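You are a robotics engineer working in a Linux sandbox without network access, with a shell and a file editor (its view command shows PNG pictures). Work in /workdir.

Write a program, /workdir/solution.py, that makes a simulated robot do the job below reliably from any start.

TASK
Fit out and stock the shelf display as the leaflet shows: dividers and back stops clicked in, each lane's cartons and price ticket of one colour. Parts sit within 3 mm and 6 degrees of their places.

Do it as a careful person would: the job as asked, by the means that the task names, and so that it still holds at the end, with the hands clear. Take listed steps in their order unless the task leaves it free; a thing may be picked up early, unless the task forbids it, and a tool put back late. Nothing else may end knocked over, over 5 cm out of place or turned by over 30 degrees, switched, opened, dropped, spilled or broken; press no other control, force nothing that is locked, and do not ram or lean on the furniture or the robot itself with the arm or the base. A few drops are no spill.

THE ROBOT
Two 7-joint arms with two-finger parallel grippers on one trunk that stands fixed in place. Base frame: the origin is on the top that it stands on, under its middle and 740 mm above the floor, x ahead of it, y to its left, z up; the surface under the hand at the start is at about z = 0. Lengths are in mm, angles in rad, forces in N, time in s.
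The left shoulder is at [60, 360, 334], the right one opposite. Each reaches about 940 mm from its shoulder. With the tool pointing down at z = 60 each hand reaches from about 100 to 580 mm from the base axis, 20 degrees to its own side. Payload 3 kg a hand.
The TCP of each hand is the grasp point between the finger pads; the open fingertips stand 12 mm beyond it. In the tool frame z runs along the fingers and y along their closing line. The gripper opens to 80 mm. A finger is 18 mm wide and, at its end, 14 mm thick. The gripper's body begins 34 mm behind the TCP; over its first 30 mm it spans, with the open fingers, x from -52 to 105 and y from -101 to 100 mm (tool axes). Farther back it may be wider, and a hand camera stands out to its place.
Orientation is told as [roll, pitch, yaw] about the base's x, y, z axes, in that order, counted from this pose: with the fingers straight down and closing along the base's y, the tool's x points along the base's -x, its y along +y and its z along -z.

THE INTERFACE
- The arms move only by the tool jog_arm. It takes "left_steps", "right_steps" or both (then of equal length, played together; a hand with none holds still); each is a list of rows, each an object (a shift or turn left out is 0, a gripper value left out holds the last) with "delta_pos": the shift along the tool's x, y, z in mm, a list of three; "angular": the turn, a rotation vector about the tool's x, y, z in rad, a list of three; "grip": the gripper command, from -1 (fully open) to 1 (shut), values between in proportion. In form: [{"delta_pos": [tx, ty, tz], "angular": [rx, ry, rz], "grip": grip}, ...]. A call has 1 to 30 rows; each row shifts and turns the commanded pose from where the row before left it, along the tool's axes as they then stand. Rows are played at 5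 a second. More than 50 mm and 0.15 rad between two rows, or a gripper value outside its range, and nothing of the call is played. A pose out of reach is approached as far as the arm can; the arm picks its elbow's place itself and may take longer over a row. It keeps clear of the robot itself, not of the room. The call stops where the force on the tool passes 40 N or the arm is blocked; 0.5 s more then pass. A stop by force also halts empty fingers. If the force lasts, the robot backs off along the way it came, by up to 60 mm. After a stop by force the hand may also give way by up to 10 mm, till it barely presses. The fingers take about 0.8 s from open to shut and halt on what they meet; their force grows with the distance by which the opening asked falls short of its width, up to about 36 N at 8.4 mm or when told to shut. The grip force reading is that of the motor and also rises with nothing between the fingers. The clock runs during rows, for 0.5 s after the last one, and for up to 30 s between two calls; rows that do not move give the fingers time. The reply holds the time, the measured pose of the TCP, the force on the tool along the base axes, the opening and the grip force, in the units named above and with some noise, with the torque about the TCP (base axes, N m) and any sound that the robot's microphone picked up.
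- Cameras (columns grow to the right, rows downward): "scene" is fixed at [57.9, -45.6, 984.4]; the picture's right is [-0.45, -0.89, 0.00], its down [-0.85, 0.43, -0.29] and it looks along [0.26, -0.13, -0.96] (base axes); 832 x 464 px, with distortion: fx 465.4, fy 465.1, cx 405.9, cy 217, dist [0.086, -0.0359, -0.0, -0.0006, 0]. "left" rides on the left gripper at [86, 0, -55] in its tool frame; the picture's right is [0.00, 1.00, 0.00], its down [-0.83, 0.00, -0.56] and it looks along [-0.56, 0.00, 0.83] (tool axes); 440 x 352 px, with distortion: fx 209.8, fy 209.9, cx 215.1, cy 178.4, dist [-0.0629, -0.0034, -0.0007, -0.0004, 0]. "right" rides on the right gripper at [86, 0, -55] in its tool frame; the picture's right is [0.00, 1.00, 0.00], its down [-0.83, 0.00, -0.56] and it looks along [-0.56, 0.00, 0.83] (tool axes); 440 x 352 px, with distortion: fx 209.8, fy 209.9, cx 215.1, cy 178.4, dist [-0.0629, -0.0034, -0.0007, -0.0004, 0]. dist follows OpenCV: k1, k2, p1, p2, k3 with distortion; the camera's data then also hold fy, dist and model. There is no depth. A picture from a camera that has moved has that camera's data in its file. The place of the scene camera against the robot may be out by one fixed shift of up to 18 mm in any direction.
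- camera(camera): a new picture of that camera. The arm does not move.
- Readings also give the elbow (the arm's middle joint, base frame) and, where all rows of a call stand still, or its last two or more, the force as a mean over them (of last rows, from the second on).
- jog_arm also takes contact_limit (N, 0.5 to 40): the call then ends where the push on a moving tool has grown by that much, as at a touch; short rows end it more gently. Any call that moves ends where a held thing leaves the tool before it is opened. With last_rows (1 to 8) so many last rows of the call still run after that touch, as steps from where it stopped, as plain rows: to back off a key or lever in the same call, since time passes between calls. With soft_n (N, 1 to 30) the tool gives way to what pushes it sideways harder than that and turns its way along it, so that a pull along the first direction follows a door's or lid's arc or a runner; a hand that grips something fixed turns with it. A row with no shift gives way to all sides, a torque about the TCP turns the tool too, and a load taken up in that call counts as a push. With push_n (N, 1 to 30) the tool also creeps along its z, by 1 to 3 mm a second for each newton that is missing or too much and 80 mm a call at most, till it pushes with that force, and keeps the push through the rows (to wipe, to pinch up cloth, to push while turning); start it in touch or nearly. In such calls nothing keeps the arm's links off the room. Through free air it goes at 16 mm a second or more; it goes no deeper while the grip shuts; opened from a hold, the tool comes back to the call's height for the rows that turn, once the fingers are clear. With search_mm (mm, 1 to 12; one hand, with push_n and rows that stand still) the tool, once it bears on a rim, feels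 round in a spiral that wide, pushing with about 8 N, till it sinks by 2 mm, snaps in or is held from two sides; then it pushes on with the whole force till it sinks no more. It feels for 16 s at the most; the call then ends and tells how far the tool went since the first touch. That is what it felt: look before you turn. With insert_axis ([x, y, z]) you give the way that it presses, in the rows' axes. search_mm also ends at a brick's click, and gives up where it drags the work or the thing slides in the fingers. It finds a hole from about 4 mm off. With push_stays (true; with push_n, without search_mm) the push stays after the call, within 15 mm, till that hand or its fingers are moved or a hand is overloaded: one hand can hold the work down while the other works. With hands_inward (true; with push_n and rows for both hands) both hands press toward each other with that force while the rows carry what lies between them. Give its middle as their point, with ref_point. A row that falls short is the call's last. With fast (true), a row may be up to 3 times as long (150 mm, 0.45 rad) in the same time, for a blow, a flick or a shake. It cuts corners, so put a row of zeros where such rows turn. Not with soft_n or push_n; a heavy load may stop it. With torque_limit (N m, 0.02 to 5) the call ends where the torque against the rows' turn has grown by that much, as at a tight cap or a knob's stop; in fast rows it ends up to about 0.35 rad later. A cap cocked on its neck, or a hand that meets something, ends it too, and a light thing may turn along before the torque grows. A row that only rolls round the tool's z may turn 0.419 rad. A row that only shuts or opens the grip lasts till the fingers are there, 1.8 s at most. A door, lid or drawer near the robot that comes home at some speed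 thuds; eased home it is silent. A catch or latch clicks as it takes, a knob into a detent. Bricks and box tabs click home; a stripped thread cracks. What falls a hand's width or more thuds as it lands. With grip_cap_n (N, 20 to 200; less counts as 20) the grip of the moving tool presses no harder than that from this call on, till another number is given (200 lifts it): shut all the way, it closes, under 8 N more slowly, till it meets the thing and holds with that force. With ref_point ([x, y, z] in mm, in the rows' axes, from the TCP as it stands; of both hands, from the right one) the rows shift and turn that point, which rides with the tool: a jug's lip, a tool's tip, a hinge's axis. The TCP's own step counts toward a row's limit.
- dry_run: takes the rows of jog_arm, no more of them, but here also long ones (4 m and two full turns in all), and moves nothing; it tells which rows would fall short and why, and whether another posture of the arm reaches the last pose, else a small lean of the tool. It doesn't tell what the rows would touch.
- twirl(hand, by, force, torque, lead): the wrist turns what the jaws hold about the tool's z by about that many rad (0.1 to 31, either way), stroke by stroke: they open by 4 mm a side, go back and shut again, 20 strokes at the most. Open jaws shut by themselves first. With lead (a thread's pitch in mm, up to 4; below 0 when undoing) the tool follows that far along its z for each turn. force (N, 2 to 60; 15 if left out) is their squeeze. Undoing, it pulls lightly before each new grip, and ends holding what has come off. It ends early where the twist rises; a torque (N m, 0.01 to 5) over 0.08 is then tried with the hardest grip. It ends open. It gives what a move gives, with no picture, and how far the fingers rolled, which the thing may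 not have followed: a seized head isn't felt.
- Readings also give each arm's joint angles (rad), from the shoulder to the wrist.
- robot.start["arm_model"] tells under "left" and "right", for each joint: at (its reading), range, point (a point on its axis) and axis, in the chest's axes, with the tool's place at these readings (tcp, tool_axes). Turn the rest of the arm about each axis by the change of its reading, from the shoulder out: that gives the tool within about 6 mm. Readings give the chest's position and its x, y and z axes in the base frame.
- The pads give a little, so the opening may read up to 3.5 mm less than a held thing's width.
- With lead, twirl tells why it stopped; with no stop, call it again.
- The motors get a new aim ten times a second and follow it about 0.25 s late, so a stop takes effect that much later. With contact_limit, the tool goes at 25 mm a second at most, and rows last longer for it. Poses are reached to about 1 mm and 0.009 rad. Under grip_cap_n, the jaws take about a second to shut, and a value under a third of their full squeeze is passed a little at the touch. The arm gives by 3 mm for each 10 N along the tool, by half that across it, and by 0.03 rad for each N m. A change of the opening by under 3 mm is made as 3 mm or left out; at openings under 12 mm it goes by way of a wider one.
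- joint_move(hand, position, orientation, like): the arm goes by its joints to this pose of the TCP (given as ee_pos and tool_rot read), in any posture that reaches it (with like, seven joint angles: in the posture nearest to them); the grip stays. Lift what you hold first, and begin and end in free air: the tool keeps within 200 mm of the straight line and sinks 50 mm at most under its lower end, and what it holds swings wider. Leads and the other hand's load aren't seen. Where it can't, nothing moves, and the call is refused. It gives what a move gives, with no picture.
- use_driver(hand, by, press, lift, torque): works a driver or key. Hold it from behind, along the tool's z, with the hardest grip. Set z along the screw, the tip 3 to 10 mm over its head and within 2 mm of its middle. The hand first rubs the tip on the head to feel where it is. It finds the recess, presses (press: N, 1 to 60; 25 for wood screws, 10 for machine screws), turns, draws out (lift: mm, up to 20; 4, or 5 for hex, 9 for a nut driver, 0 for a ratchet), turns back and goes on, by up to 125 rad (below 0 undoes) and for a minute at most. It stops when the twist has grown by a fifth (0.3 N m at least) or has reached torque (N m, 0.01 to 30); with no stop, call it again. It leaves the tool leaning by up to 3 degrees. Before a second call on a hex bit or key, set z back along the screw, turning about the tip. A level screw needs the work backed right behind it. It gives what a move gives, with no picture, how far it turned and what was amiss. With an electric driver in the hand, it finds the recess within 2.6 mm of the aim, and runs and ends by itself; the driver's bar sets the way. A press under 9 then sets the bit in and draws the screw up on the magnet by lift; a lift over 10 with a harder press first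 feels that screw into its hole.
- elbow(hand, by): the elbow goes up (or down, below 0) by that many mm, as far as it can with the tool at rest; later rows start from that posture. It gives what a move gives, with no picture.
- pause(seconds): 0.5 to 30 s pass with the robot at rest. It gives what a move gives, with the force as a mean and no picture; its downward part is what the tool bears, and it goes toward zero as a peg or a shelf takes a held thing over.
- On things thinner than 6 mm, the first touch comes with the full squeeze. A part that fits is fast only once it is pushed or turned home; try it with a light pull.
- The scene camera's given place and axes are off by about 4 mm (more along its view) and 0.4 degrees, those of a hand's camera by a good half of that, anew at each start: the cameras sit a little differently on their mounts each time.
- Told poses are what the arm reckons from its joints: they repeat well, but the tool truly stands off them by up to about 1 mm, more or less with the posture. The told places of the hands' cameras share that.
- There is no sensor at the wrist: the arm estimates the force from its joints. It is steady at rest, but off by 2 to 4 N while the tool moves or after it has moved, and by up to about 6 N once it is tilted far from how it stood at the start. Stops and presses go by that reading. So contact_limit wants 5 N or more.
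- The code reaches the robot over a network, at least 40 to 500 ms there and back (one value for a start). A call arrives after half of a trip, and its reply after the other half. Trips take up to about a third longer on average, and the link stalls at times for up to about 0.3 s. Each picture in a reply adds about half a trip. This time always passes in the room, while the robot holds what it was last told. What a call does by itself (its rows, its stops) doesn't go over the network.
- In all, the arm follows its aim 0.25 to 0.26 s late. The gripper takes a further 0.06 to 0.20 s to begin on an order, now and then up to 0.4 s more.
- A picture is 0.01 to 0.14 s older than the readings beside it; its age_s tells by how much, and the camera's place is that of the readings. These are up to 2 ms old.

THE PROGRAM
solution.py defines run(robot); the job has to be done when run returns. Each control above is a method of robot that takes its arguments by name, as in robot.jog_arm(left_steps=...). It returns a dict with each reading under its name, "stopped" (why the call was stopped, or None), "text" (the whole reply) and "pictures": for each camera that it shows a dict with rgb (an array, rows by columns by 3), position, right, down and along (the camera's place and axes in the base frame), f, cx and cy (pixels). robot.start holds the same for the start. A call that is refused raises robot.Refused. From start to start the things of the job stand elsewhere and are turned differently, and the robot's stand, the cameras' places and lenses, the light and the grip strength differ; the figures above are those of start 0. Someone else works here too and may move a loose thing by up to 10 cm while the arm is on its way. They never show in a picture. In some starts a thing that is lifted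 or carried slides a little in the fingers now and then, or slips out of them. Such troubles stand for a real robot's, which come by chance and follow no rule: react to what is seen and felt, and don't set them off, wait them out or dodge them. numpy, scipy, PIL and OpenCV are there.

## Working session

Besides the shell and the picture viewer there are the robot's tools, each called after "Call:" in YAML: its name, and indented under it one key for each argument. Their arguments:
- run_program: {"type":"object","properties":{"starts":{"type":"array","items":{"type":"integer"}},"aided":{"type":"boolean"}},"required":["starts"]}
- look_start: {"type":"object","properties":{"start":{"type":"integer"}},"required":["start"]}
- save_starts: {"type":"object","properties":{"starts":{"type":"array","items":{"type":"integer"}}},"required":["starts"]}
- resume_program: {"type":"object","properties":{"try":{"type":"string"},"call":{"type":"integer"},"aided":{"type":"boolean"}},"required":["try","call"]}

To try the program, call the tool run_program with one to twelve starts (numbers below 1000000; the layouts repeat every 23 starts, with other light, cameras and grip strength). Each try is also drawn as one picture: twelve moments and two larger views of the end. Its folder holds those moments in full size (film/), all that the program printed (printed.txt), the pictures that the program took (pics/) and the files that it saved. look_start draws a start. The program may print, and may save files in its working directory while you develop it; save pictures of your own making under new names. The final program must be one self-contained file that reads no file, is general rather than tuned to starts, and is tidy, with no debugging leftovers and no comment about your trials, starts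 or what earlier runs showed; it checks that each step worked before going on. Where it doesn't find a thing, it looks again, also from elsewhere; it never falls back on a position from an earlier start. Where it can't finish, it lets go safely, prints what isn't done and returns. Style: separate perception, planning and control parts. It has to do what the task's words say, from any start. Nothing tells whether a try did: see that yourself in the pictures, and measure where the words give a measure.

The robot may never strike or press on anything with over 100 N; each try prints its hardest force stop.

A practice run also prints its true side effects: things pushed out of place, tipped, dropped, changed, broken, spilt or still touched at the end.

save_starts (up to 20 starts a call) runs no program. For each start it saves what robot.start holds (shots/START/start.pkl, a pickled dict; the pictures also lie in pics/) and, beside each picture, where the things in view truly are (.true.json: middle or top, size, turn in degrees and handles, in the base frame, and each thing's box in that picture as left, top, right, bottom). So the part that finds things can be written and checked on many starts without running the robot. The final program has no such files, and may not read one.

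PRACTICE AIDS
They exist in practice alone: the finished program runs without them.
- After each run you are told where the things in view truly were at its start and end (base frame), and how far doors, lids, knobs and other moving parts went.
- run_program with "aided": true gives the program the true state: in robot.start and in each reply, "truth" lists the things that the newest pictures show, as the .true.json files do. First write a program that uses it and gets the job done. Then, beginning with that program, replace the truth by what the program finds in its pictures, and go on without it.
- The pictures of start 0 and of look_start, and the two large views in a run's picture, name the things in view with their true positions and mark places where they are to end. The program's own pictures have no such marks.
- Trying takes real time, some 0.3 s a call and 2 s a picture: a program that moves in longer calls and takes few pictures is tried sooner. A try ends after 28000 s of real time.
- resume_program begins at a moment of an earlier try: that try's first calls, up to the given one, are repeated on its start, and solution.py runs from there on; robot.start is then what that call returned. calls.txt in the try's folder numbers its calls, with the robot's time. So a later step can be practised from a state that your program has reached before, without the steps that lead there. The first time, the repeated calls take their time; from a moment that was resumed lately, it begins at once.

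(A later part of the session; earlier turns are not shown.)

```bash
cd /workdir; cat src/f_motion.py src/g_grasps.py src/g_routes.py
```

```text
# =============================================================================
# PLANNING: postures and ways through free space
# =============================================================================

PARKED = np.array([0.0, -0.9, 0.0, 2.0, 0.0, 1.2, 0.0])
JOINT_SWEEP = np.array([800.0, 800, 550, 600, 280, 280, 130])
SELF_PAIRS = ((0, 5), (0, 6), (0, 7), (1, 5), (1, 6), (1, 7), (2, 6), (2, 7), (3, 7))


class Space:
    """The room as one arm meets it, with the other arm at rest and, maybe, a load in the hand."""

    def __init__(self, hand, obstacles, other_joints, load=None):
        self.hand, self.load = hand, load
        self.obstacles = obstacles + TRUNK
        self.radius, self.link = SPHERES[:, 3], SPHERE_LINK
        if load is not None:
            self.radius = np.concatenate([self.radius, load[:, 3]])
            self.link = np.concatenate([self.link, [HAND_LINK] * len(load)])
        self.other = sphere_places(other_hand(hand), other_joints)
        self.pairs = np.nonzero(sum(np.outer(self.link == a, self.link == b) for a, b in SELF_PAIRS))

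    def clearance(self, joints, near_work=False):
        """Least distance for each posture. Near the work, the room of the hand itself is judged elsewhere."""
        places = sphere_places(self.hand, np.atleast_2d(joints), self.load)
        spared = (self.link == HAND_LINK) & near_work
        outer = (self.link >= 2) & ~spared
        room = (self.obstacles.distance(places[:, outer]).min(-1) - self.radius[outer]).min(-1)
        i, j = self.pairs
        own = np.linalg.norm(places[:, i] - places[:, j], axis=-1) - self.radius[i] - self.radius[j]
        own[:, (self.link[i] == 0) & spared[j]] = np.inf
        square = (places ** 2).sum(-1)[..., None] - 2 * places @ self.other.T + (self.other ** 2).sum(-1)
        other = np.sqrt(np.maximum(square, 0)) - self.radius[:, None] - SPHERES[:, 3]
        other[:, np.outer(spared, np.isin(SPHERE_LINK, (0, HAND_LINK)))] = np.inf
        return np.minimum(room, np.minimum(own.min(-1), other.min((1, 2)) - 12.0))

    def line_is_free(self, a, b, margins):
        """Whether the straight way between two postures keeps the wanted room; less is asked near its ends."""
        length = np.linalg.norm((b - a) * JOINT_SWEEP)
        share = np.linspace(0, 1, int(length / 22) + 2)
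        wanted = np.minimum(margins[1], np.minimum(margins[0] + 0.1 * share * length,
                                                   margins[2] + 0.1 * (1 - share) * length))
        for some in (slice(None, None, 6), slice(None)):
            if (self.clearance(a + share[some, None] * (b - a)) < wanted[some] - 0.5).any():
                return False
        return True

    def way(self, start, goal, rng, margin=25.0):
        """Postures that lead from start to goal by free straight lines, or None."""
        ends = np.minimum(self.clearance([start, goal]) - 2.0, margin)

        def free(a, b):
            at = [ends[0] if q is start else ends[1] if q is goal else margin for q in (a, b)]
            return self.line_is_free(a, b, (at[0], margin, at[1]))

        if free(start, goal):
            return [goal]
        for rise in (60, 130, 220):
            raised = [follow(self.hand, q, shifted(tool_pose(self.hand, q), rise * Z))[0] for q in (start, goal)]
            chain = [start] + raised + [goal]
            if limit_margin(np.array(raised)).min() > 0.03 and all(map(free, chain, chain[1:])):
                return self._shortened(chain, free)[1:]
        chain = self._grow_trees(start, goal, free, rng)
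        return chain and self._shortened(chain, free)[1:]

    @staticmethod
    def _shortened(chain, free):
        short, at = [chain[0]], 0
        while at < len(chain) - 1:
            at = next(k for k in range(len(chain) - 1, at, -1) if k == at + 1 or free(chain[at], chain[k]))
            short.append(chain[at])
        return short

    @staticmethod
    def _grow_trees(start, goal, free, rng):
        """Grows a random tree from either end till the two meet."""
        trees = [[(start, None)], [(goal, None)]]

        def nearest(tree, q):
            return int(np.argmin([np.linalg.norm((node - q) * JOINT_SWEEP) for node, _ in tree]))

        def trail(tree, k):
            return [] if k is None else trail(tree, tree[k][1]) + [tree[k][0]]

        for turn in range(500):
            mine, theirs = trees[turn % 2], trees[1 - turn % 2]
            aim = start + rng.random() * (goal - start) + rng.normal(size=7) * (0.35 + turn / 400)
            aim = np.clip(aim, JOINT_LOW + 0.08, JOINT_HIGH - 0.08)
            k = nearest(mine, aim)
            step = aim - mine[k][0]
            node = mine[k][0] + step * min(1.0, 450 / np.linalg.norm(step * JOINT_SWEEP))
            if not free(mine[k][0], node):
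                continue
            mine.append((node, k))
            k = nearest(theirs, node)
            if free(node, theirs[k][0]):
                chain = trail(mine, len(mine) - 1) + trail(theirs, k)[::-1]
                return chain[::-1] if turn % 2 else chain
        return None

    def rated_postures(self, tools, near_work=False, margin=8.0):
        """Postures at the first tool pose from which the arm can follow all the others, best first."""
        first = postures(self.hand, tools[0])
        first = first[np.abs(first[:, 2]) < 1.5]
        joints, cost = first, np.zeros(len(first))
        for k, tool in enumerate(tools):
            if k and len(first):
                joints, reached = follow(self.hand, joints, tool)
                keep = reached & (limit_margin(joints) > 0.04)
                first, joints, cost = first[keep], joints[keep], cost[keep]
            if not len(first):
                break
            room = self.clearance(joints, near_work)
            cost = np.maximum(cost, posture_cost(self.hand, joints) + 3 * np.exp(-np.maximum(room, 0) / 20))
            keep = room > margin
            first, joints, cost = first[keep], joints[keep], cost[keep]
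        order = np.argsort(cost)
        return first[order], cost[order]


def other_hand(hand):
    return HANDS[1 - HANDS.index(hand)]


def posture_cost(hand, joints):
    """Low for an upright elbow, far from joint limits and from stretched or singular postures."""
    agility = np.linalg.svd(jacobian(hand, joints), compute_uv=False)[:, -1]
    return (0.25 * joints[:, 2] ** 2 + 0.12 * joints[:, 4] ** 2 + 0.1 * joints[:, 0] ** 2
            + 3 * np.exp(-limit_margin(joints) / 0.12) + 4 * np.exp(-agility / 0.07))


def camera_pose(eye, heading, tilt):
    """A camera that looks down, tilted toward a heading, with the fingers on that side."""
    return pose(eye, rot_z(heading) @ rot_y(-tilt) @ np.array([[0.0, 1, 0], [1, 0, 0], [0, 0, -1]]))


def cameras_round(point, distance, heading):
    """Camera poses that show a point clear of the fingers, those nearest to the heading first."""
    for turn in (0, 0.35, -0.35, 0.7, -0.7):
        for tilt in (0.55, 0.35, 0.8):
            back = rot_z(heading + turn) @ rot_y(-tilt + 0.1) @ Z
            yield camera_pose(point + distance * back, heading + turn, tilt)


# =============================================================================
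# PLANNING: grasps, and how a hand gets to a part or to its place
# =============================================================================

TRAVEL_HEIGHT = TALLEST_PART + 32  # the lowest point of a travelling hand or load
TAKING_PLAY = 2.5  # the least room between an open finger and a part that is to be taken


@dataclass(eq=False)
class Grasp:
    """The tool's pose in a part's frame, and the part's width between the fingers."""
    tool: np.ndarray
    width: float
    cost: float


def pinches(axis, width, tip, leans, cost=0.0, toward=-Z):
    """Grasps with the fingertips at a point, leaning about their closing line by some degrees from a direction."""
    found = []
    for lean, closing in itertools.product(np.radians(leans), (axis, -axis)):
        along = rot_of(lean * axis) @ toward
        axes = np.column_stack([np.cross(closing, along), closing, along])
        found.append(Grasp(pose(np.array(tip) - FINGER_REACH * along, axes), width, cost + abs(lean)))
    return found


def both_ways(*leans):
    return sorted({side * lean for lean in leans for side in (-1, 1)}, key=abs)


def flat_pinches(axis, width, spot, normal, leans):
    """Grasps of a flat part's edges, for when it lies on either face; the fingertips reach its middle plane."""
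    return [grasp for side in (-1, 1) for lean in leans for grasp in
            pinches(axis, width, spot + side * normal * (9 * abs(np.sin(np.radians(lean))) + 0.2), [lean],
                    toward=-side * normal)]


GRASPS = {
    DIVIDER: (pinches(X, 7, (0, 9, 31), both_ways(0, 15, 30, 45))
              + pinches(X, 7, (0, 30, 31), both_ways(0, 15, 30, 45), 0.6)
              + pinches(X, 7, (0, -14, 27), both_ways(0, 15, 30), 0.6)
              + flat_pinches(Z, 50, np.array([0, 45, 25]), X, both_ways(0, 20))),
    STOP: (pinches(Y, 4, (0, -15, 42), both_ways(0, 15, 30, 45))
           + pinches(X, 36, (0, -6, 4), both_ways(0, 20, 35), toward=-Y)
           + pinches(X, 36, (0, 3, 3), both_ways(0, 20, 35), 0.5, toward=-Y)
           + pinches(X, 36, (0, -2, 9), (10, 30, 50), toward=Y)),
    FENCE: (pinches(Y, 3, (0, 0, 21), both_ways(0, 15, 30, 45)) + pinches(Y, 3, (0, 0, 26), both_ways(0, 15, 30), 0.5)
            + pinches(X, 44, (0, 0, 24), both_ways(0, 15, 30, 45), 1.0)
            + [grasp for y in (-6, 6) for grasp in pinches(X, 44, (0, y, 31), [0], 2.5)]
            + flat_pinches(X, 44, np.array([0, 0, 10]), Y, both_ways(0))),
    CARTON: (pinches(X, 50, (0, 0, 60), both_ways(0, 15, 30, 45, 60)) + pinches(X, 50, (0, 0, 66), both_ways(0), 0.1)
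             + pinches(X, 50, (0, 0, 68), both_ways(15), 0.1) + pinches(X, 50, (0, 0, 71), both_ways(30), 0.3)
             + pinches(Y, 34, (0, 0, 62), both_ways(0, 15, 30, 45, 60))),
    TICKET: (pinches(X, 48, (0, 0, 16), both_ways(0, 7, 14, 22, 30, 40)) + pinches(X, 48, (0, 0, 22), both_ways(0, 7), 0.6)
             + pinches(X, 48, (0, 0, 20), both_ways(48, 55), 0.3) + pinches(Y, 3, (0, 0, 16), both_ways(0, 15, 30))
             + flat_pinches(X, 48, np.array([0, 0, 7]), Y, both_ways(0))),
    HEADER: pinches(Y, 4, (0, 0, 103), both_ways(0, 15, 30, 45)),
}


@dataclass
class Access:
    """How a hand gets down to a grasp: tool poses from the travel height on, and postures for the first of them."""
    hand: str
    grasp: Grasp
    opening: float
    tools: list
    joints: np.ndarray
    costs: np.ndarray

    @property
    def cost(self):
        return self.costs[0]


class Station:
    """A pose at which a part can be taken or left, with what stands round it. `seat` is given for one on the base."""

    def __init__(self, place, part, where, cost=0.0, seat=None, rim=0.0):
        self.part, self.where, self.cost, self.seat, self.rim = part, where, cost, seat, rim
        self.room = place.room()
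        self.fine = self.room + place.things([part]) + FOOT_ROOM
        self.coarse = self.room + place.things([part], fine=False)
        self.spaces = {hand: Space(hand, self.coarse, PARKED) for hand in HANDS}
        self.finger_room = functools.cache(self._finger_room)
        self.least_cost = functools.cache(self._least_cost)
        self.access = functools.cache(self._access)

    def _finger_room(self, grasp):
        """The widest useful opening that fits there, and what the tightness costs."""
        tool = self.where @ grasp.tool
        palm_room = PALM.at(tool).gap(self.fine) if tool[2, 2] < -0.45 else 0
        if palm_room > 2:
            for play, room in ((7, 1.5), (5, 1.5), (3.5, 1.5), (TAKING_PLAY, 1), (1.6, 0)):
                opening = min(grasp.width + 2 * play, FULL_OPENING)
                if finger_boxes(opening).at(tool).gap(self.fine) > room:
                    return opening, 1.0 / play + 1.5 * np.exp(-palm_room / 4)
        return 0.0, np.inf

    def allows(self, grasp, taking):
        return self.finger_room(grasp)[0] >= grasp.width + 2 * TAKING_PLAY * taking

    def _least_cost(self, hand, grasp):
        tool, cost = self.where @ grasp.tool, self.finger_room(grasp)[1]
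        return cost + self.spaces[hand].rated_postures([tool], near_work=True)[1].min(initial=np.inf)

    def _ways_down(self, hand, grasp, opening):
        """Chains of tool poses: straight down, or else slanting in, as near the arm's own foot or at full stretch."""
        tool = self.where @ grasp.tool
        body = hand_boxes(opening) + self.part.kind.boxes.at(inverse(grasp.tool))
        outward = unit((tool[:3, 3] - SHOULDER[hand]) * (1, 1, 0))
        away = unit((tool[:3, 3] - SHOULDER[other_hand(hand)]) * (1, 1, 0))
        shifts = [(0 * outward, 0), (70 * outward, 0), (0 * outward, 0.35), (70 * outward, 0.35), (70 * outward, 0.7),
                  (140 * outward, 0), (140 * outward, 0.5), (-70 * outward, 0), (70 * away - 30 * outward, 0)]
        for shift, lean in shifts:
            top = moved(tool, np.concatenate([shift, lean * np.cross(outward, Z)]))
            top = shifted(top, (TRAVEL_HEIGHT - body.at(top).corners()[..., 2].min()) * Z)
            slanting = shift.any() or lean
            chains = [[top, shifted(tool, low * Z), tool] for low in (45, 65, 85, 110)] if slanting else [[top, tool]]
            tools = next((chain for chain in chains if self._is_free(chain, grasp, opening)), None)
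            if tools:
                yield tools

    def _is_free(self, tools, grasp, opening):
        load = self.part.kind.boxes.at(inverse(grasp.tool))
        for tool in spaced(tools, 15)[-2::-1]:
            aside = np.linalg.norm(tool[:2, 3] - tools[-1][:2, 3]) > 1
            if (PALM.at(tool).gap(self.fine) < 2 + 4 * aside
                    or finger_boxes(opening).at(tool).gap(self.fine) < 4 * aside
                    or load.at(tool).gap(self.coarse if aside else self.room) < 1 + 5 * aside):
                return False
        return True

    def _access(self, hand, grasp):
        opening, tightness = self.finger_room(grasp)
        found = []
        for tools in self._ways_down(hand, grasp, opening):
            joints, costs = self.spaces[hand].rated_postures(spaced(tools, 40), near_work=True)
            if len(joints):
                found.append(Access(hand, grasp, opening, tools, joints, costs + tightness + 0.3 * (len(tools) - 2)))
                if found[-1].cost < self.least_cost(hand, grasp) + 0.8:
                    break
        return min(found, key=lambda access: access.cost, default=None)

    def reaches(self, taking):
        """The hands and grasps that may serve here, each with a cost that it will not fall below."""
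        found = [(grasp.cost + self.least_cost(hand, grasp), hand, grasp) for grasp in GRASPS[self.part.kind]
                 if self.allows(grasp, taking) for hand in HANDS]
        return sorted((entry for entry in found if entry[0] < np.inf), key=lambda entry: entry[0])


# =============================================================================
# PLANNING: from where a part is to its place, by way of regrasps if need be
# =============================================================================

REGRASP_COST = 4.0
STAND_OFF = 70.0  # how far a hand stands back from the other before and after a handover


@dataclass
class Handover:
    """Where a part is passed on in the air, with the postures of the giving hand and of the one that stands off."""
    where: np.ndarray
    opening: float
    giver: np.ndarray
    taker: np.ndarray
    cost: float


@dataclass
class Carry:
    """A part's way from one station to another: in one grasp, or from hand to hand."""
    cost: float
    source: Station
    take: Access
    target: Station
    leave: Access
    handover: Handover = None


def backed(tool, distance):
    return tool @ pose(-distance * Z)


def direct_carry(source, targets, limit=np.inf):
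    """The cheapest carry in one grasp to any of the targets, if it costs less than the limit."""
    options = [(least + target.cost + target.least_cost(hand, grasp), hand, grasp, target)
               for least, hand, grasp in source.reaches(True) for target in targets
               if least + target.cost < limit and target.allows(grasp, False)]
    best = None
    for least, hand, grasp, target in sorted(options, key=lambda option: option[0]):
        if least + 0.2 >= limit:
            break
        take = source.access(hand, grasp)
        leave = take and target.access(hand, grasp)
        if leave and grasp.cost + target.cost + take.cost + leave.cost < limit:
            limit = grasp.cost + target.cost + take.cost + leave.cost
            best = Carry(limit, source, take, target, leave)
    return best


@functools.cache
def handover_room(given, taken):
    """The least gap between two hands that pass a part on in these grasps."""
    giver, taker = (hand_boxes(grasp.width + 12) for grasp in (given, taken))
    return min(min(giver.at(given.tool).gap(taker.at(backed(taken.tool, back))),
                   giver.at(backed(given.tool, back)).gap(taker.at(taken.tool))) for back in (0, 15, 35, STAND_OFF))


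def find_handover(place, part, hand, given, taken):
    """A handover from `hand` to the other, low over the bench, with both tools slanting down toward the part."""
    obstacles = place.room(over_parts=True)
    ahead, toward = given.tool[:3, 2], taken.tool[:3, 2]
    across = unit(ahead - toward) * (1 if hand == "right" else -1)
    up = -unit(ahead + toward + 1e-3 * taken.tool[:3, 2])
    level = np.array([np.cross(across, up), across, up])
    hands = Boxes.joined(hand_boxes(grasp.width + 12).at(grasp.tool) for grasp in (given, taken)) + part.kind.boxes
    found = []
    for (x, y), yaw, tilt in itertools.product(((400, 0), (400, -120), (330, -50)), (0, 0.5, -0.5), (0, 0.4, -0.4)):
        where = pose((x, y, 0), rot_z(yaw) @ rot_y(tilt) @ level)
        where = shifted(where, (TRAVEL_HEIGHT + 10 - hands.at(where).corners()[..., 2].min()) * Z)
        giving, taking = where @ given.tool, where @ taken.tool
        if hands.at(where).gap(obstacles) < 25:
            continue
        givers, first = Space(hand, obstacles, PARKED).rated_postures([giving, backed(giving, STAND_OFF)], margin=15)
        if len(givers):
            takers, second = Space(other_hand(hand), obstacles, givers[0]).rated_postures(
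                spaced([backed(taking, STAND_OFF), taking], 35), near_work=True, margin=15)
            if len(takers):
                found.append(Handover(where, taken.width + 12, givers[0], takers[0], first[0] + second[0]))
                if found[-1].cost < 2:
                    break
    return min(found, key=lambda handover: handover.cost, default=None)


def passed_carry(place, source, targets, limit=np.inf):
    """The cheapest carry from hand to hand to any of the targets, if it costs less than the limit."""
    options = [(REGRASP_COST + first + second + target.cost, hand, given, taken, target)
               for first, hand, given in source.reaches(True) for target in targets
               for second, other, taken in target.reaches(False) if other != hand]
    tries = 0
    for least, hand, given, taken, target in sorted(options, key=lambda option: option[0]):
        if least >= limit or tries > 8:
            break
        take = handover_room(given, taken) > 6 and source.access(hand, given)
        leave = take and target.access(other_hand(hand), taken)
        handover = leave and find_handover(place, source.part, hand, given, taken)
        tries += bool(leave)
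        if handover:
            cost = REGRASP_COST + given.cost + taken.cost + target.cost + take.cost + leave.cost + handover.cost / 2
            return Carry(cost, source, take, target, leave, handover) if cost < limit else None
    return None


def best_carry(place, source, targets, limit=np.inf):
    direct = direct_carry(source, targets, limit)
    return passed_carry(place, source, targets, direct.cost if direct else limit) or direct


def seat_stations(place, part, seat):
    return [Station(place, part, place.base @ seat.pose @ like, 0.3 * k, seat, part.kind.rim)
            for k, like in enumerate(part.kind.likenesses)]


def bench_spots(place, part, count=4):
    """Free spots on the bench with the most room round them, preferring those that both hands reach."""
    spots = grid_of(np.arange(200, place.ahead - 120, 20.0), np.arange(place.right + 130, place.left(), 20.0), [8.0])
    around = place.room()[1:] + place.things([part], fine=False) + FOOT_ROOM
    room = around.distance(spots).min(-1) - part.kind.size[:2].max() / 2
    reach = np.array([np.linalg.norm((spots - SHOULDER[hand])[:, :2], axis=1) for hand in HANDS])
    awkward = (np.maximum(reach - 680, 0) + np.maximum(290 - reach, 0)).clip(0, 150).sum(0)
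    merit = np.where(room > 25, np.minimum(room, 70) - 0.3 * awkward, -np.inf)
    found = []
    while len(found) < count and merit.max(initial=-np.inf) > -np.inf:
        found.append(spots[merit.argmax(), :2])
        merit[np.linalg.norm(spots[:, :2] - found[-1], axis=1) < 110] = -np.inf
    return found


def resting_stations(place, part):
    """Where a part can stand between two carries."""
    kind = part.kind
    if kind in (CARTON, STOP):
        return [Station(place, part, flat_pose(*spot, yaw)) for spot in bench_spots(place, part)
                for yaw in np.arange(0, 2 * np.pi / len(kind.likenesses), np.pi / 4)]
    others = Boxes.joined(other.boxes() for other in place.parts if other is not part)
    clips = [Station(place, part, where @ stand @ like, 1.0, rim=CLIP_HEIGHT) for holder, where in place.holders()
             for held, stand in holder.poses() if held.size[:2].min() == kind.size[:2].min() for like in kind.likenesses]
    slots = [station for step in STEPS for seat in step if seat.kind is kind and not kind.clicks
             for station in seat_stations(place, part, seat)]
    return [station for station in clips + slots if kind.boxes.at(station.where).gap(others) > 0
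            and misplacement(kind, station.where, part.pose)[0] > 10]


def route(place, part, seat, limit=np.inf, stops=2):
    """The cheapest carries that bring a part to its seat, with so many stops on the way at the most."""
    source, targets = Station(place, part, part.pose), seat_stations(place, part, seat)
    best = best_carry(place, source, targets, limit)
    best, limit = ([best], best.cost) if best else (None, limit)
    if limit < REGRASP_COST + 5 or not any(target.reaches(False) for target in targets):
        return best
    onward = {target: [] for target in targets}
    rests = resting_stations(place, part)
    for _ in range(stops):
        ends = list(onward)
        for rest in (rest for rest in rests if rest not in onward and rest.seat is not seat):
            carry = direct_carry(rest, ends, limit - REGRASP_COST - 2)
            if carry:
                rest.cost += REGRASP_COST + carry.cost
                onward[rest] = [carry] + onward[carry.target]
        first = best_carry(place, source, [rest for rest in onward if onward[rest]], limit)
        if first:
            return [first] + onward[first.target]
    return best
```

```bash
cd /workdir; cat src/h_rig.py src/i_arms.py dev/survey1.py dev/p18.py dev/hook.py dev/load.py dev/feas.py dev/mock.py dev/map.py
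```

```text
# =============================================================================
# CONTROL: the robot's calls
# =============================================================================

class Setback(Exception):
    """A step did not work out; the job looks again and goes on from what it sees."""


class Rig:
    """The robot's controls in terms of poses, with its latest readings."""

    def __init__(self, robot):
        self.robot, self.reply = robot, robot.start
        self.aim = {hand: self.tool(hand) for hand in HANDS}
        self.told_mount = {hand: inverse(self.tool(hand)) @ View(robot.start["pictures"][hand]).camera
                           for hand in HANDS}
        self.mount = dict(self.told_mount)

    def joints(self, hand):
        return np.array(self.reply[hand + "_joint angles"], float)

    def tool(self, hand):
        turn = Rotation.from_euler("xyz", self.reply[hand + "_tool_rot"]).as_matrix() @ TOOL_DOWN
        return pose(self.reply[hand + "_ee_pos"], turn)

    def opening(self, hand):
        return float(self.reply[hand + "_finger_gap"])

    def force(self, hand):
        return np.array(self.reply[hand + "_force"], float)

    def view(self, hand, picture):
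        view = View(picture, hand, self.opening(hand), {side: self.joints(side) for side in HANDS})
        view.tool = view.camera @ inverse(self.told_mount[hand])
        view.mount_at(self.mount[hand])
        return view

    def look(self, hand):
        return self.view(hand, self.robot.camera(camera=hand)["pictures"][hand])

    def hop(self, hand, joints):
        """A short move by the joints; tells whether the robot took it on."""
        tool = tool_pose(hand, joints)
        angles = Rotation.from_matrix(tool[:3, :3] @ TOOL_DOWN).as_euler("xyz")
        try:
            self.reply = self.robot.joint_move(hand=hand, position=tool[:3, 3].tolist(), orientation=angles.tolist(),
                                               like=joints.tolist())
        except self.robot.Refused:
            return False
        self.aim[hand] = self.tool(hand) if self.reply["stopped"] else tool
        if self.reply["stopped"]:
            raise Setback(f"the {hand} arm was stopped: {self.reply['stopped']}")
        return True

    def jog(self, hand, *tools, step=10.0, rest=0, **limits):
        """Moves the tool along straight lines by `step` mm a row, and tells whether it got there."""
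        chain = spaced([self.aim[hand], *tools], step)
        chain += chain[-1:] * rest
        for first in range(0, len(chain) - 1, 30):
            some = chain[first:first + 31]
            self.reply = self.robot.jog_arm(**{hand + "_steps": rows_along(some)}, **limits)
            self.aim[hand] = some[-1]
            if self.reply["stopped"] or "push_n" in limits:
                here = self.tool(hand)
                on_line = "row's line" in (self.reply["stopped"] or "")
                self.aim[hand] = min(spaced(some, 0.2), key=lambda tool: apart(tool, here)[0]) if on_line else here
            if self.reply["stopped"]:
                return False
        return True

    def corrected(self, hand, tool):
        """What to aim at to reach a tool pose, given by how much the arm now lags behind its aim."""
        aim, here = self.aim[hand], self.tool(hand)
        return pose(tool[:3, 3] + aim[:3, 3] - here[:3, 3], aim[:3, :3] @ here[:3, :3].T @ tool[:3, :3])

    def set_fingers(self, hand, opening, **limits):
        command = float(np.clip(1 - 2 * opening / FULL_OPENING, -1, 1))
        self.reply = self.robot.jog_arm(**{hand + "_steps": [{"grip": command}]}, **limits)


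def rows_along(tools):
    changes = [inverse(a) @ b for a, b in zip(tools, tools[1:])]
    return [{"delta_pos": change[:3, 3].tolist(), "angular": rotvec_of(change[:3, :3]).tolist()} for change in changes]


# =============================================================================
# CONTROL: moving through free space and looking round
# =============================================================================

SURVEY_HEIGHT = 410.0
LONGEST_HOP = 520.0


class Arms:
    """Moves one arm at a time round what is known of the workplace."""

    def __init__(self, rig, place):
        self.rig, self.place = rig, place
        self.rng = np.random.default_rng(0)

    def space(self, hand, over_parts=False, without=(), load=None, other=None):
        obstacles = self.place.room(over_parts) + self.place.things(without, fine=False)
        return Space(hand, obstacles, self.rig.joints(other_hand(hand)) if other is None else other, load)

    def go(self, space, joints):
        way = space.way(self.rig.joints(space.hand), joints, self.rng)
        if way is None:
            raise Setback(f"the {space.hand} arm finds no free way")
        for goal in way:
            start = self.rig.joints(space.hand)
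            count = int(np.ceil(np.linalg.norm((goal - start) * JOINT_SWEEP) / LONGEST_HOP))
            for k in range(count):
                self._hop(space.hand, start + (goal - start) * (k + 1) / count)

    def _hop(self, hand, joints, halvings=2):
        if not self.rig.hop(hand, joints):
            if not halvings:
                raise Setback(f"a move of the {hand} arm was refused")
            self._hop(hand, (self.rig.joints(hand) + joints) / 2, halvings - 1)
            self._hop(hand, joints, halvings - 1)

    def rise(self, hand, height):
        """Draws the hand straight up, as far as that is within easy reach."""
        tool, joints = self.rig.aim[hand], self.rig.joints(hand)
        for _ in range(int(np.ceil((height - tool[2, 3]) / 20))):
            joints, reached = follow(hand, joints, shifted(tool, 20 * Z))
            if not reached or limit_margin(joints) < 0.03:
                break
            tool = shifted(tool, 20 * Z)
        if tool is not self.rig.aim[hand]:
            self.rig.jog(hand, tool, step=20)

    def park(self, hand):
        if np.abs(self.rig.joints(hand) - PARKED).max() > 0.15:
            self.rise(hand, TALLEST_PART + 50)
            self.go(self.space(hand, over_parts=True), PARKED)

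    def look_from(self, hands, cameras):
        """A picture from the first of the camera poses that one of the hands can take, or None."""
        spaces = [self.space(hand, over_parts=True, other=PARKED) for hand in hands]
        for camera, space in itertools.product(cameras, spaces):
            hand = space.hand
            joints, cost = space.rated_postures([camera @ inverse(self.rig.mount[hand])], margin=15)
            if len(joints) and cost[0] < 4:
                self.park(other_hand(hand))
                self.rise(hand, TALLEST_PART + 50)
                effort = np.linalg.norm((joints - self.rig.joints(hand)) * JOINT_SWEEP, axis=1) / 1000
                self.go(space, joints[np.argmin(cost + effort)])
                return self.rig.look(hand)
        return None

    def look_round(self, point, distance, headings, hands=None):
        """Pictures of a point from several sides."""
        hands = hands or nearest_hands(point[1])
        views = [self.look_from(hands, cameras_round(point, distance, heading)) for heading in headings]
        return [view for view in views if view]

    def sweep(self, columns):
        """Pictures of the bench from high up: along each column from the near side and from the far side."""
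        views = []
        for hand in HANDS:
            mine = [y for y in columns if nearest_hands(y)[0] == hand]
            for x, y, heading in [(250, y, 0.0) for y in mine] + [(540, y, np.pi) for y in mine[::-1]]:
                cameras = [camera_pose((x + shift, y, SURVEY_HEIGHT), heading + turn, 0.35)
                           for shift in (0, 50, -50) for turn in (0, 0.4, -0.4)]
                views.append(self.look_from([hand], cameras))
        return [view for view in views if view]


def nearest_hands(y):
    return HANDS if y > -60 else HANDS[::-1]

def run(robot):
    rig=Rig(robot); place=Workplace(); arms=Arms(rig,place)
    views=[rig.view(h,robot.start['pictures'][h]) for h in HANDS]
    rig.mount=calibrate(views,{v.hand:rough_mount(v,rig.told_mount[v.hand]) for v in views},[])
    for v in views: v.mount_at(rig.mount[v.hand])
    place.note_walls(views)
    for h in HANDS: arms.rise(h,TALLEST+50)
    TAG[0]='sweep'
    views+=arms.sweep(place.right+np.linspace(950,190,4)); place.note_walls(views)
    print(place.ahead,place.right,place.read_survey(views))
    for h in HANDS[::-1] if place.base[1,3]>-200 else ['right']:
        TAG[0]='base'
        arms.look_round(place.base[:3,3],280,np.array([0,1,2,-1])*np.pi/2,[h])

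def P(T): return np.array([*T[:3,3],np.degrees(yaw_of(T)),np.degrees(np.arccos(min(T[2,2],1)))]).round(1)
def D(T): return np.array([*T[:3,3],*np.degrees(rotvec_of(T[:3,:3]))]).round(1)
def run(robot):
    rig=Rig(robot); place=Workplace(); arms=Arms(rig,place)
    K={k.name:k for k in (DIVIDER,STOP,FENCE,CARTON,TICKET,HEADER)}
    place.__dict__.update(SAVED); place.parts=[Part(K[k],c,T) for k,c,T in SAVED['parts']]
    views=[rig.view(h,robot.start['pictures'][h]) for h in HANDS]
    rig.mount=calibrate(views,{v.hand:rough_mount(v,rig.told_mount[v.hand]) for v in views},[])
    for h in HANDS: arms.rise(h,TALLEST+50)
    def say(tag,h): print(' ',tag,rig.reply['t'],'z %.1f'%rig.tool(h)[2,3],rig.force(h),'gap',rig.opening(h),rig.reply[h+'_gripper_force'],rig.reply['stopped'],[l for l in rig.reply['text'].split('\n') if 'sound' in l.lower() or 'click' in l.lower()])
    done=[]
    for seat in [STEPS[0][1],STEPS[0][2],STEPS[1][0],STEPS[2][0],STEPS[3][0],STEPS[4][0],STEPS[5][0],STEPS[6][0]]:
        routes=[]
        for p in [p for p in place.parts if p.kind is seat.kind and (p.colour==seat.colour(place.lanes) or p.kind is TICKET) and p not in done]:
            src=Station(place,p,p.pose,True)
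            routes+=[(src,Station(place,p,place.base@seat.pose@like,False),.3*k) for k,like in enumerate(p.kind.likenesses)]
        c=best_carry(routes)
        if c is None and seat.kind is TICKET: pass
        if c is None: print('no plan',seat.kind.name); continue
        part=c.source.part; h=c.take.hand; g=c.take.grasp; TAG[0]=part.name
        print(part.name,h,round(c.cost,1),D(g.tool),c.take.joints[0])
        arms.park(other_hand(h)); rig.set_fingers(h,c.take.opening,grip_cap_n=20 if part.kind in(CARTON,TICKET) else 200)
        arms.go(arms.space(h,True),c.take.joints[0])
        vs=[rig.look(h)]
        f=fit(part.edges,part.kind.boxes,part.pose,vs,(4,4,.05),others=place.things([part])); print('  top',D(inverse(part.pose)@f.pose),round(f.match,2),f.seen)
        up=part.kind.size[2]-(g.tool[2,3]-12)+12
        rig.jog(h,*c.take.tools[1:-1],shifted(f.pose@g.tool,up*Z),step=10)
        vs.append(rig.look(h))
        f=fit(part.edges,part.kind.boxes,f.pose,vs,(3,3,.05),others=place.things([part])); print('  hov',D(inverse(part.pose)@f.pose),round(f.match,2),f.seen)
        part.pose=f.pose
        rig.jog(h,part.pose@g.tool,step=5,contact_limit=8); 0
        rig.set_fingers(h,0); say('shut',h)
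        hold=inverse(rig.tool(h))@part.pose; rig.look(h)
        rig.jog(h,shifted(rig.aim[h],14*Z),step=3,contact_limit=30); 0
        rig.jog(h,*c.take.tools[-2::-1],step=10); 0
        rig.look(h)
        b=part.kind.boxes.at(hold); load=np.column_stack([b.corners().reshape(-1,3),np.full(8*len(b),8)])
        arms.go(arms.space(h,True,[part],load),c.leave.joints[0])
        vs=[rig.look(h)]
        seatpose=inverse(place.base)@c.target.where
        def others(): return place.things([part])[len(RACK.boxes())+len(TRAY.boxes())+len(BASE_BOXES):]+part.kind.boxes.at(rig.tool(h)@hold)
        f=fit(BASE_EDGES,BASE_BOXES,place.base,vs,(3,3,.02),others=others()); print('  base top',D(inverse(place.base)@f.pose),round(f.match,2),f.seen)
        rim=part.kind.rim
        rig.jog(h,*c.leave.tools[1:-1],shifted(f.pose@seatpose@inverse(hold),(rim+12)*Z),step=8)
        vs=[rig.look(h)]
        f2=fit(BASE_EDGES,BASE_BOXES,f.pose,vs,(2,2,.02),others=others()); print('  base hov',D(inverse(place.base)@f2.pose),round(f2.match,2),f2.seen)
        f3=fit(part.edges,part.kind.boxes,vs[0].tool@hold,vs,(1.5,1.5,.02,1,.02,.02),ALL_MOVES); print('  inhand',D(inverse(vs[0].tool@hold)@f3.pose),round(f3.match,2))
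        hold=inverse(vs[0].tool)@f3.pose
        goal=f2.pose@seatpose@inverse(hold); print('  goal z %.1f'%goal[2,3])
        def err(tag): print('  ',tag,D(inverse(f2.pose@seatpose)@rig.tool(h)@hold),rig.force(h),(rig.reply['stopped'] or '')[:18],rig.reply['text'].split('chest axes')[1].split('\n',1)[1:] if tag in('push','search') else [l for l in rig.reply['text'].split('\n') if 'sound' in l.lower() or 'click' in l.lower()])
        for up in (8,5,2.5):
            rig.jog(h,rig.corrected(h,shifted(goal,(rim+up)*Z)),step=2); err('over')
        rig.jog(h,rig.corrected(h,shifted(goal,-4*Z)),step=2,contact_limit=8); err('touch')
        if part.kind.clicks:
            rig.jog(h,rest=10,push_n=10); err('push')
            rig.jog(h,rest=10,push_n=20); err('push')
            rig.jog(h,rest=10,push_n=30); err('push')
        elif part.kind is not CARTON:
            rig.jog(h,rest=10,push_n=8); err('push')
        rig.look(h)
        rig.set_fingers(h,c.leave.opening); 0
        rig.jog(h,*c.leave.tools[-2::-1],step=10); rig.look(h)
        part.pose=f2.pose@seatpose; done.append(part)
        for t in rig.reply.get('truth') or []:
            if np.linalg.norm(np.array(t['centre'])-part.middle())<15 or 'base' in t['name']: print('  truth',t['name'],t['centre'],t['yaw'],t.get('tilt'),part.middle())
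    h='left'; TAG[0]='push'
    arms.park('right'); rig.set_fingers(h,0)
    for yaw in (np.pi,0,np.pi/2,-np.pi/2):
        T=place.base@pose((-66,-98-22,0)); T=pose((*T[:2,3],200),rot_z(yaw_of(place.base)+yaw)@TOOL_DOWN)
        sp=arms.space(h,True); q,cost=arms.space(h).rated_postures([T,shifted(T,-100*Z),shifted(T,-185*Z)],True)
        if len(q) and hand_boxes(0).at(shifted(T,-186*Z)+0).gap(place.things())>3 and PALM.at(shifted(T,-186*Z+place.base[:3,1]*20)).gap(place.things())>3: break
    arms.go(sp,q[0]); rig.jog(h,shifted(T,-150*Z)); rig.jog(h,shifted(T,-186*Z),step=3,contact_limit=8); say('beside',h)
    rig.jog(h,shifted(rig.aim[h],place.base[:3,1]*22),step=2,contact_limit=20); say('pushed',h); print(rig.tool(h)[:3,3],T[:3,3],yaw)
    rig.jog(h,shifted(rig.aim[h],-place.base[:3,1]*8),T); rig.look(h)


import pickle as _pk, time as _tm, traceback as _tb
np.set_printoptions(precision=1,suppress=True,linewidth=170)
class _Rec:
    def __init__(s,r):
        s._r=r; s.start=r.start; s.Refused=r.Refused; s.last=r.start; s.shots=[]; s.n=0; s.log=[]
        if not all(h in (r.start.get('pictures') or {}) for h in HANDS):
            s.start=s.last=dict(r.pause(seconds=0.5)); s.start['pictures']={h:r.camera(camera=h)['pictures'][h] for h in HANDS}; s.n=3
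        for h in HANDS: s._keep(h,s.start)
    def _keep(s,c,r):
        d=dict(r['pictures'][c]); d['rgb']=cv2.imencode('.png',d['rgb'])[1]; d.update(cam=c,truth=r.get('truth'),call=s.n,tag=TAG[0],read={k:v for k,v in s.last.items() if k not in('pictures','truth')}); s.shots.append(d)
    def __getattr__(s,k):
        f=getattr(s._r,k)
        def g(**a):
            try: r=f(**a)
            except s.Refused as e: print('refused',s.n,k,str(e)[:200],np.round(a.get('like',0),2)); raise
            s.n+=1
            if k=='camera': s._keep(a['camera'],r)
            elif k!='dry_run': s.last=r; s.log.append((s.n,k,a,{k:v for k,v in r.items() if k not in('pictures','truth')}))
            return r
        return g
TAG=['']
_run=run
def run(robot):
    rec=_Rec(robot); t0=_tm.time(); c0=_tm.process_time()
    try: _run(rec)
    except Exception: print(_tb.format_exc()[-500:])
    finally:
        _pk.dump(rec.shots,open('shots.pkl','wb')); _pk.dump(rec.log,open('log.pkl','wb')); print('real %.0f cpu %.0f sim %.0f calls %d pics %d'%(_tm.time()-t0,_tm.process_time()-c0,rec.last['t'],rec.n,len(rec.shots)))
import glob,pickle,sys,time,json
_src=''.join(open(f).read() for f in sorted(glob.glob('/workdir/src/*.py')))
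open('/tmp/_all.py','w').write(_src)
exec(compile(_src,'/tmp/_all.py','exec'))
np.set_printoptions(precision=2,suppress=True,linewidth=170)
def rundir(run): return glob.glob(f'/workdir/runs/{run:03d}_*')[0] if isinstance(run,int) else f'/workdir/runs/{run[0]:03d}_start{run[1]}'
def log(run): return pickle.load(open(rundir(run)+'/log.pkl','rb'))
def startof(run): return int(rundir(run).split('start')[-1].split('_')[0])
def shots(run):
    S=pickle.load(open(rundir(run)+'/shots.pkl','rb'))
    for s in S:
        if s['rgb'].ndim<3: s['rgb']=cv2.imdecode(s['rgb'],1)
    return S
def start(s): return pickle.load(open(f'/workdir/shots/{s}/start.pkl','rb'))
def toolof(rd,h): return pose(rd[h+'_ee_pos'],Rotation.from_euler('xyz',rd[h+'_tool_rot']).as_matrix()@TOOL_DOWN)
class _R: pass
def rigof(st):
    r=_R(); r.start=st; return Rig(r)
def viewsof(run,calib=True,S=None,ncal=10):
    S=shots(run) if S is None else S
    if isinstance(run,int) and run<10: g=rigof(start(startof(run)))
    else: g=rigof({**S[0]['read'],'pictures':{'left':S[0],'right':S[1]}})
    V=[]
    for s in S:
        if s['cam']=='scene': continue
        g.reply=s['read']; v=g.view(s['cam'],s); v.truth=s['truth']; v.tag=s.get('tag'); v.call=s.get('call'); V.append(v)
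    if calib:
        for h in HANDS:
            W=[v for v in V[:ncal] if v.hand==h and v.opening>60]
            if W: g.mount[h]=rough_mount(W[0],g.told_mount[h])
        g.mount=calibrate([v for v in V[:ncal] if v.opening>60],g.mount,[])
        for v in V: v.mount_at(g.mount[v.hand])
    return g,V
def save(ims,cols,name='/tmp/v.png'):
    ims=list(ims)
    H=max(i.shape[0] for i in ims);W=max(i.shape[1] for i in ims)
    ims=[np.pad(i,((0,H-i.shape[0]),(0,W-i.shape[1]),(0,0))) for i in ims]
    while len(ims)%cols: ims.append(np.zeros_like(ims[0]))
    cv2.imwrite(name,np.vstack([np.hstack(ims[i:i+cols]) for i in range(0,len(ims),cols)])[:,:,::-1])
def draw(v,trs=(),sc=3,crop=None,gain=1.3,text=None):
    im=cv2.resize((np.clip(v.rgb/255*gain,0,1)**.8*255).astype(np.uint8),None,fx=sc,fy=sc,interpolation=cv2.INTER_CUBIC)
    for t in trs:
        for p,m in zip(t.pixel,t.matched()):
            cv2.circle(im,tuple(np.round(((p+.5)*sc-.5)*16).astype(int)),16 if sc>1.5 else 8,(0,255,0) if m>.4 else (255,0,0),-1,cv2.LINE_AA,4)
    if crop: im=im[int(max(crop[2],0)*sc):int(crop[3]*sc),int(max(crop[0],0)*sc):int(crop[1]*sc)]
    im=np.ascontiguousarray(im[::-1,::-1])
    if text is not None: cv2.putText(im,str(text),(4,16),0,.5,(255,255,0),1,cv2.LINE_AA)
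    return im
def P(T): return None if T is None else np.array([*T[:3,3],np.degrees(yaw_of(T)),np.degrees(np.arccos(min(T[2,2],1)))]).round(1)
def D(T): return np.array([*T[:3,3],*np.degrees(rotvec_of(T[:3,:3]))]).round(2)
def layout(n):
    d=pickle.load(open(f'/workdir/dev/lay/{n}.pkl','rb')); W=Workplace(); K={k.name:k for k in (DIVIDER,STOP,FENCE,CARTON,TICKET,HEADER)}
    W.__dict__.update(d); W.parts=[Part(K[k],c,T) for k,c,T in d['parts']]; return W
exec(open('/workdir/dev/load.py').read())
import os
def lean(a): return round(float(np.degrees(np.arccos(min(1,-a.tools[-1][2,2])))))
def fl(a): return 'F' if abs(a.joints[0][4])>1.7 else '*' if len(a.tools)>2 else '.'
def desc(c): return c.take.hand[0]+(c.leave.hand[0] if c.handover else '')+(fl(c.take)+fl(c.leave)).replace('..','')+(f"<{lean(c.leave)}" if lean(c.leave) else '')
ns=sorted(int(f[:-4]) for f in os.listdir('/workdir/dev/lay'))
for n in ([int(a) for a in sys.argv[2:]] or ns)[int(sys.argv[1])::2]:
    W=layout(n); done=[]; out=[]; t=time.time()
    for step in STEPS:
        for seat in step:
            cand=[p for p in W.parts if p.kind is seat.kind and p.colour==seat.colour(W.lanes) and p not in done]
            best=None
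            for p in cand:
                r=route(W,p,seat,best[0].cost if best else np.inf)
                if r: best=r
            if best is None:
                p=cand[0]; src,tg=Station(W,p,p.pose),seat_stations(W,p,seat)[0]
                out.append(f"{p.kind.name[0].upper()}!"+'/'.join(''.join(sorted({h[0] for _,h,g in s.reaches(tk) if s.access(h,g)})) for s,tk in ((src,True),(tg,False))))
            else:
                p=best[0].source.part
                if best[0].cost>4.5: out.append(f"{p.kind.name[0]}{best[0].cost:.0f}:"+'+'.join(desc(c) for c in best))
            p.pose=W.base@seat.pose; done.append(p)
    print(n,round(time.time()-t),' '.join(out),flush=True)
class Mock:
    """kinematics only; pictures are the start's with the moved camera"""
    class Refused(Exception): pass
    def __init__(s,n):
        s.start=start(n); s.q={h:np.array(s.start[h+'_joint angles']) for h in HANDS}; s.gap={h:80. for h in HANDS}; s.t=0; s.calls=0
        s.mount=Rig(s).told_mount; s.aim={h:tool_pose(h,s.q[h]) for h in HANDS}; s.trail=[]
    def reply(s):
        r={'t':s.t,'stopped':None,'text':''}; s.calls+=1
        for h in HANDS:
            T=tool_pose(h,s.q[h]); r.update({h+'_ee_pos':T[:3,3],h+'_tool_rot':Rotation.from_matrix(T[:3,:3]@TOOL_DOWN).as_euler('xyz'),h+'_joint angles':s.q[h].copy(),h+'_finger_gap':s.gap[h],h+'_force':np.zeros(3)})
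        return r
    def joint_move(s,hand,position,orientation,like):
        s.t+=1+np.abs(like-s.q[hand]).max()/.75; s.q[hand]=np.array(like); s.aim[hand]=tool_pose(hand,s.q[hand]); return s.reply()
    def jog_arm(s,left_steps=None,right_steps=None,**k):
        for h,rows in (('left',left_steps),('right',right_steps)):
            for r in rows or []:
                s.aim[h]=s.aim[h]@pose(r.get('delta_pos',(0,0,0)),rot_of(r.get('angular',(0,0,0)))); s.q[h],ok=follow(h,s.q[h],s.aim[h]); s.t+=.2
                if not ok or limit_margin(s.q[h])<0: print('  mock: row fell short',h,s.q[h])
                if 'grip' in r: s.gap[h]=40*(1-r['grip'])
        s.t+=.5; return s.reply()
    def camera(s,camera):
        C=tool_pose(camera,s.q[camera])@s.mount[camera]; s.trail.append((camera,C))
        return {'pictures':{camera:{**s.start['pictures'][camera],'position':C[:3,3],'right':C[:3,0],'down':C[:3,1],'along':C[:3,2]}}}
def topmap(W,text='',extra=None,sc=.42):
    im=np.full((int(800*sc),int(1250*sc),3),235,np.uint8)
    def px(p): return np.stack([(300-p[...,1])*sc,(760-p[...,0])*sc],-1)
    def box(B,col):
        for c in B.corners(): cv2.fillConvexPoly(im,cv2.convexHull(np.round(px(c)*8).astype(np.int32)),col,cv2.LINE_AA,3)
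    box(W.room()[1:3],(150,150,150)); box(LEAFLET_BOXES.at(W.leaflet),(200,200,215)); box(FOOT_ROOM,(170,170,170))
    for h,w in W.holders(): box(h.boxes()[:1].at(w),(190,150,110))
    box(BASE_BOXES[:1].at(W.base),(110,130,150)); box(BASE_BOXES[1:].at(W.base),(30,30,30))
    C=dict(white=(255,255,255),purple=(130,40,170),blue=(30,70,220),green=(20,150,50),orange=(250,120,0),yellow=(240,220,0))
    for p in W.parts: box(p.boxes(),C[p.colour] if p.pose[2,2]>.9 else (255,0,0))
    if extra is not None: box(extra,(0,200,200))
    cv2.putText(im,str(text),(4,18),0,.6,(0,0,0),2); return im
```

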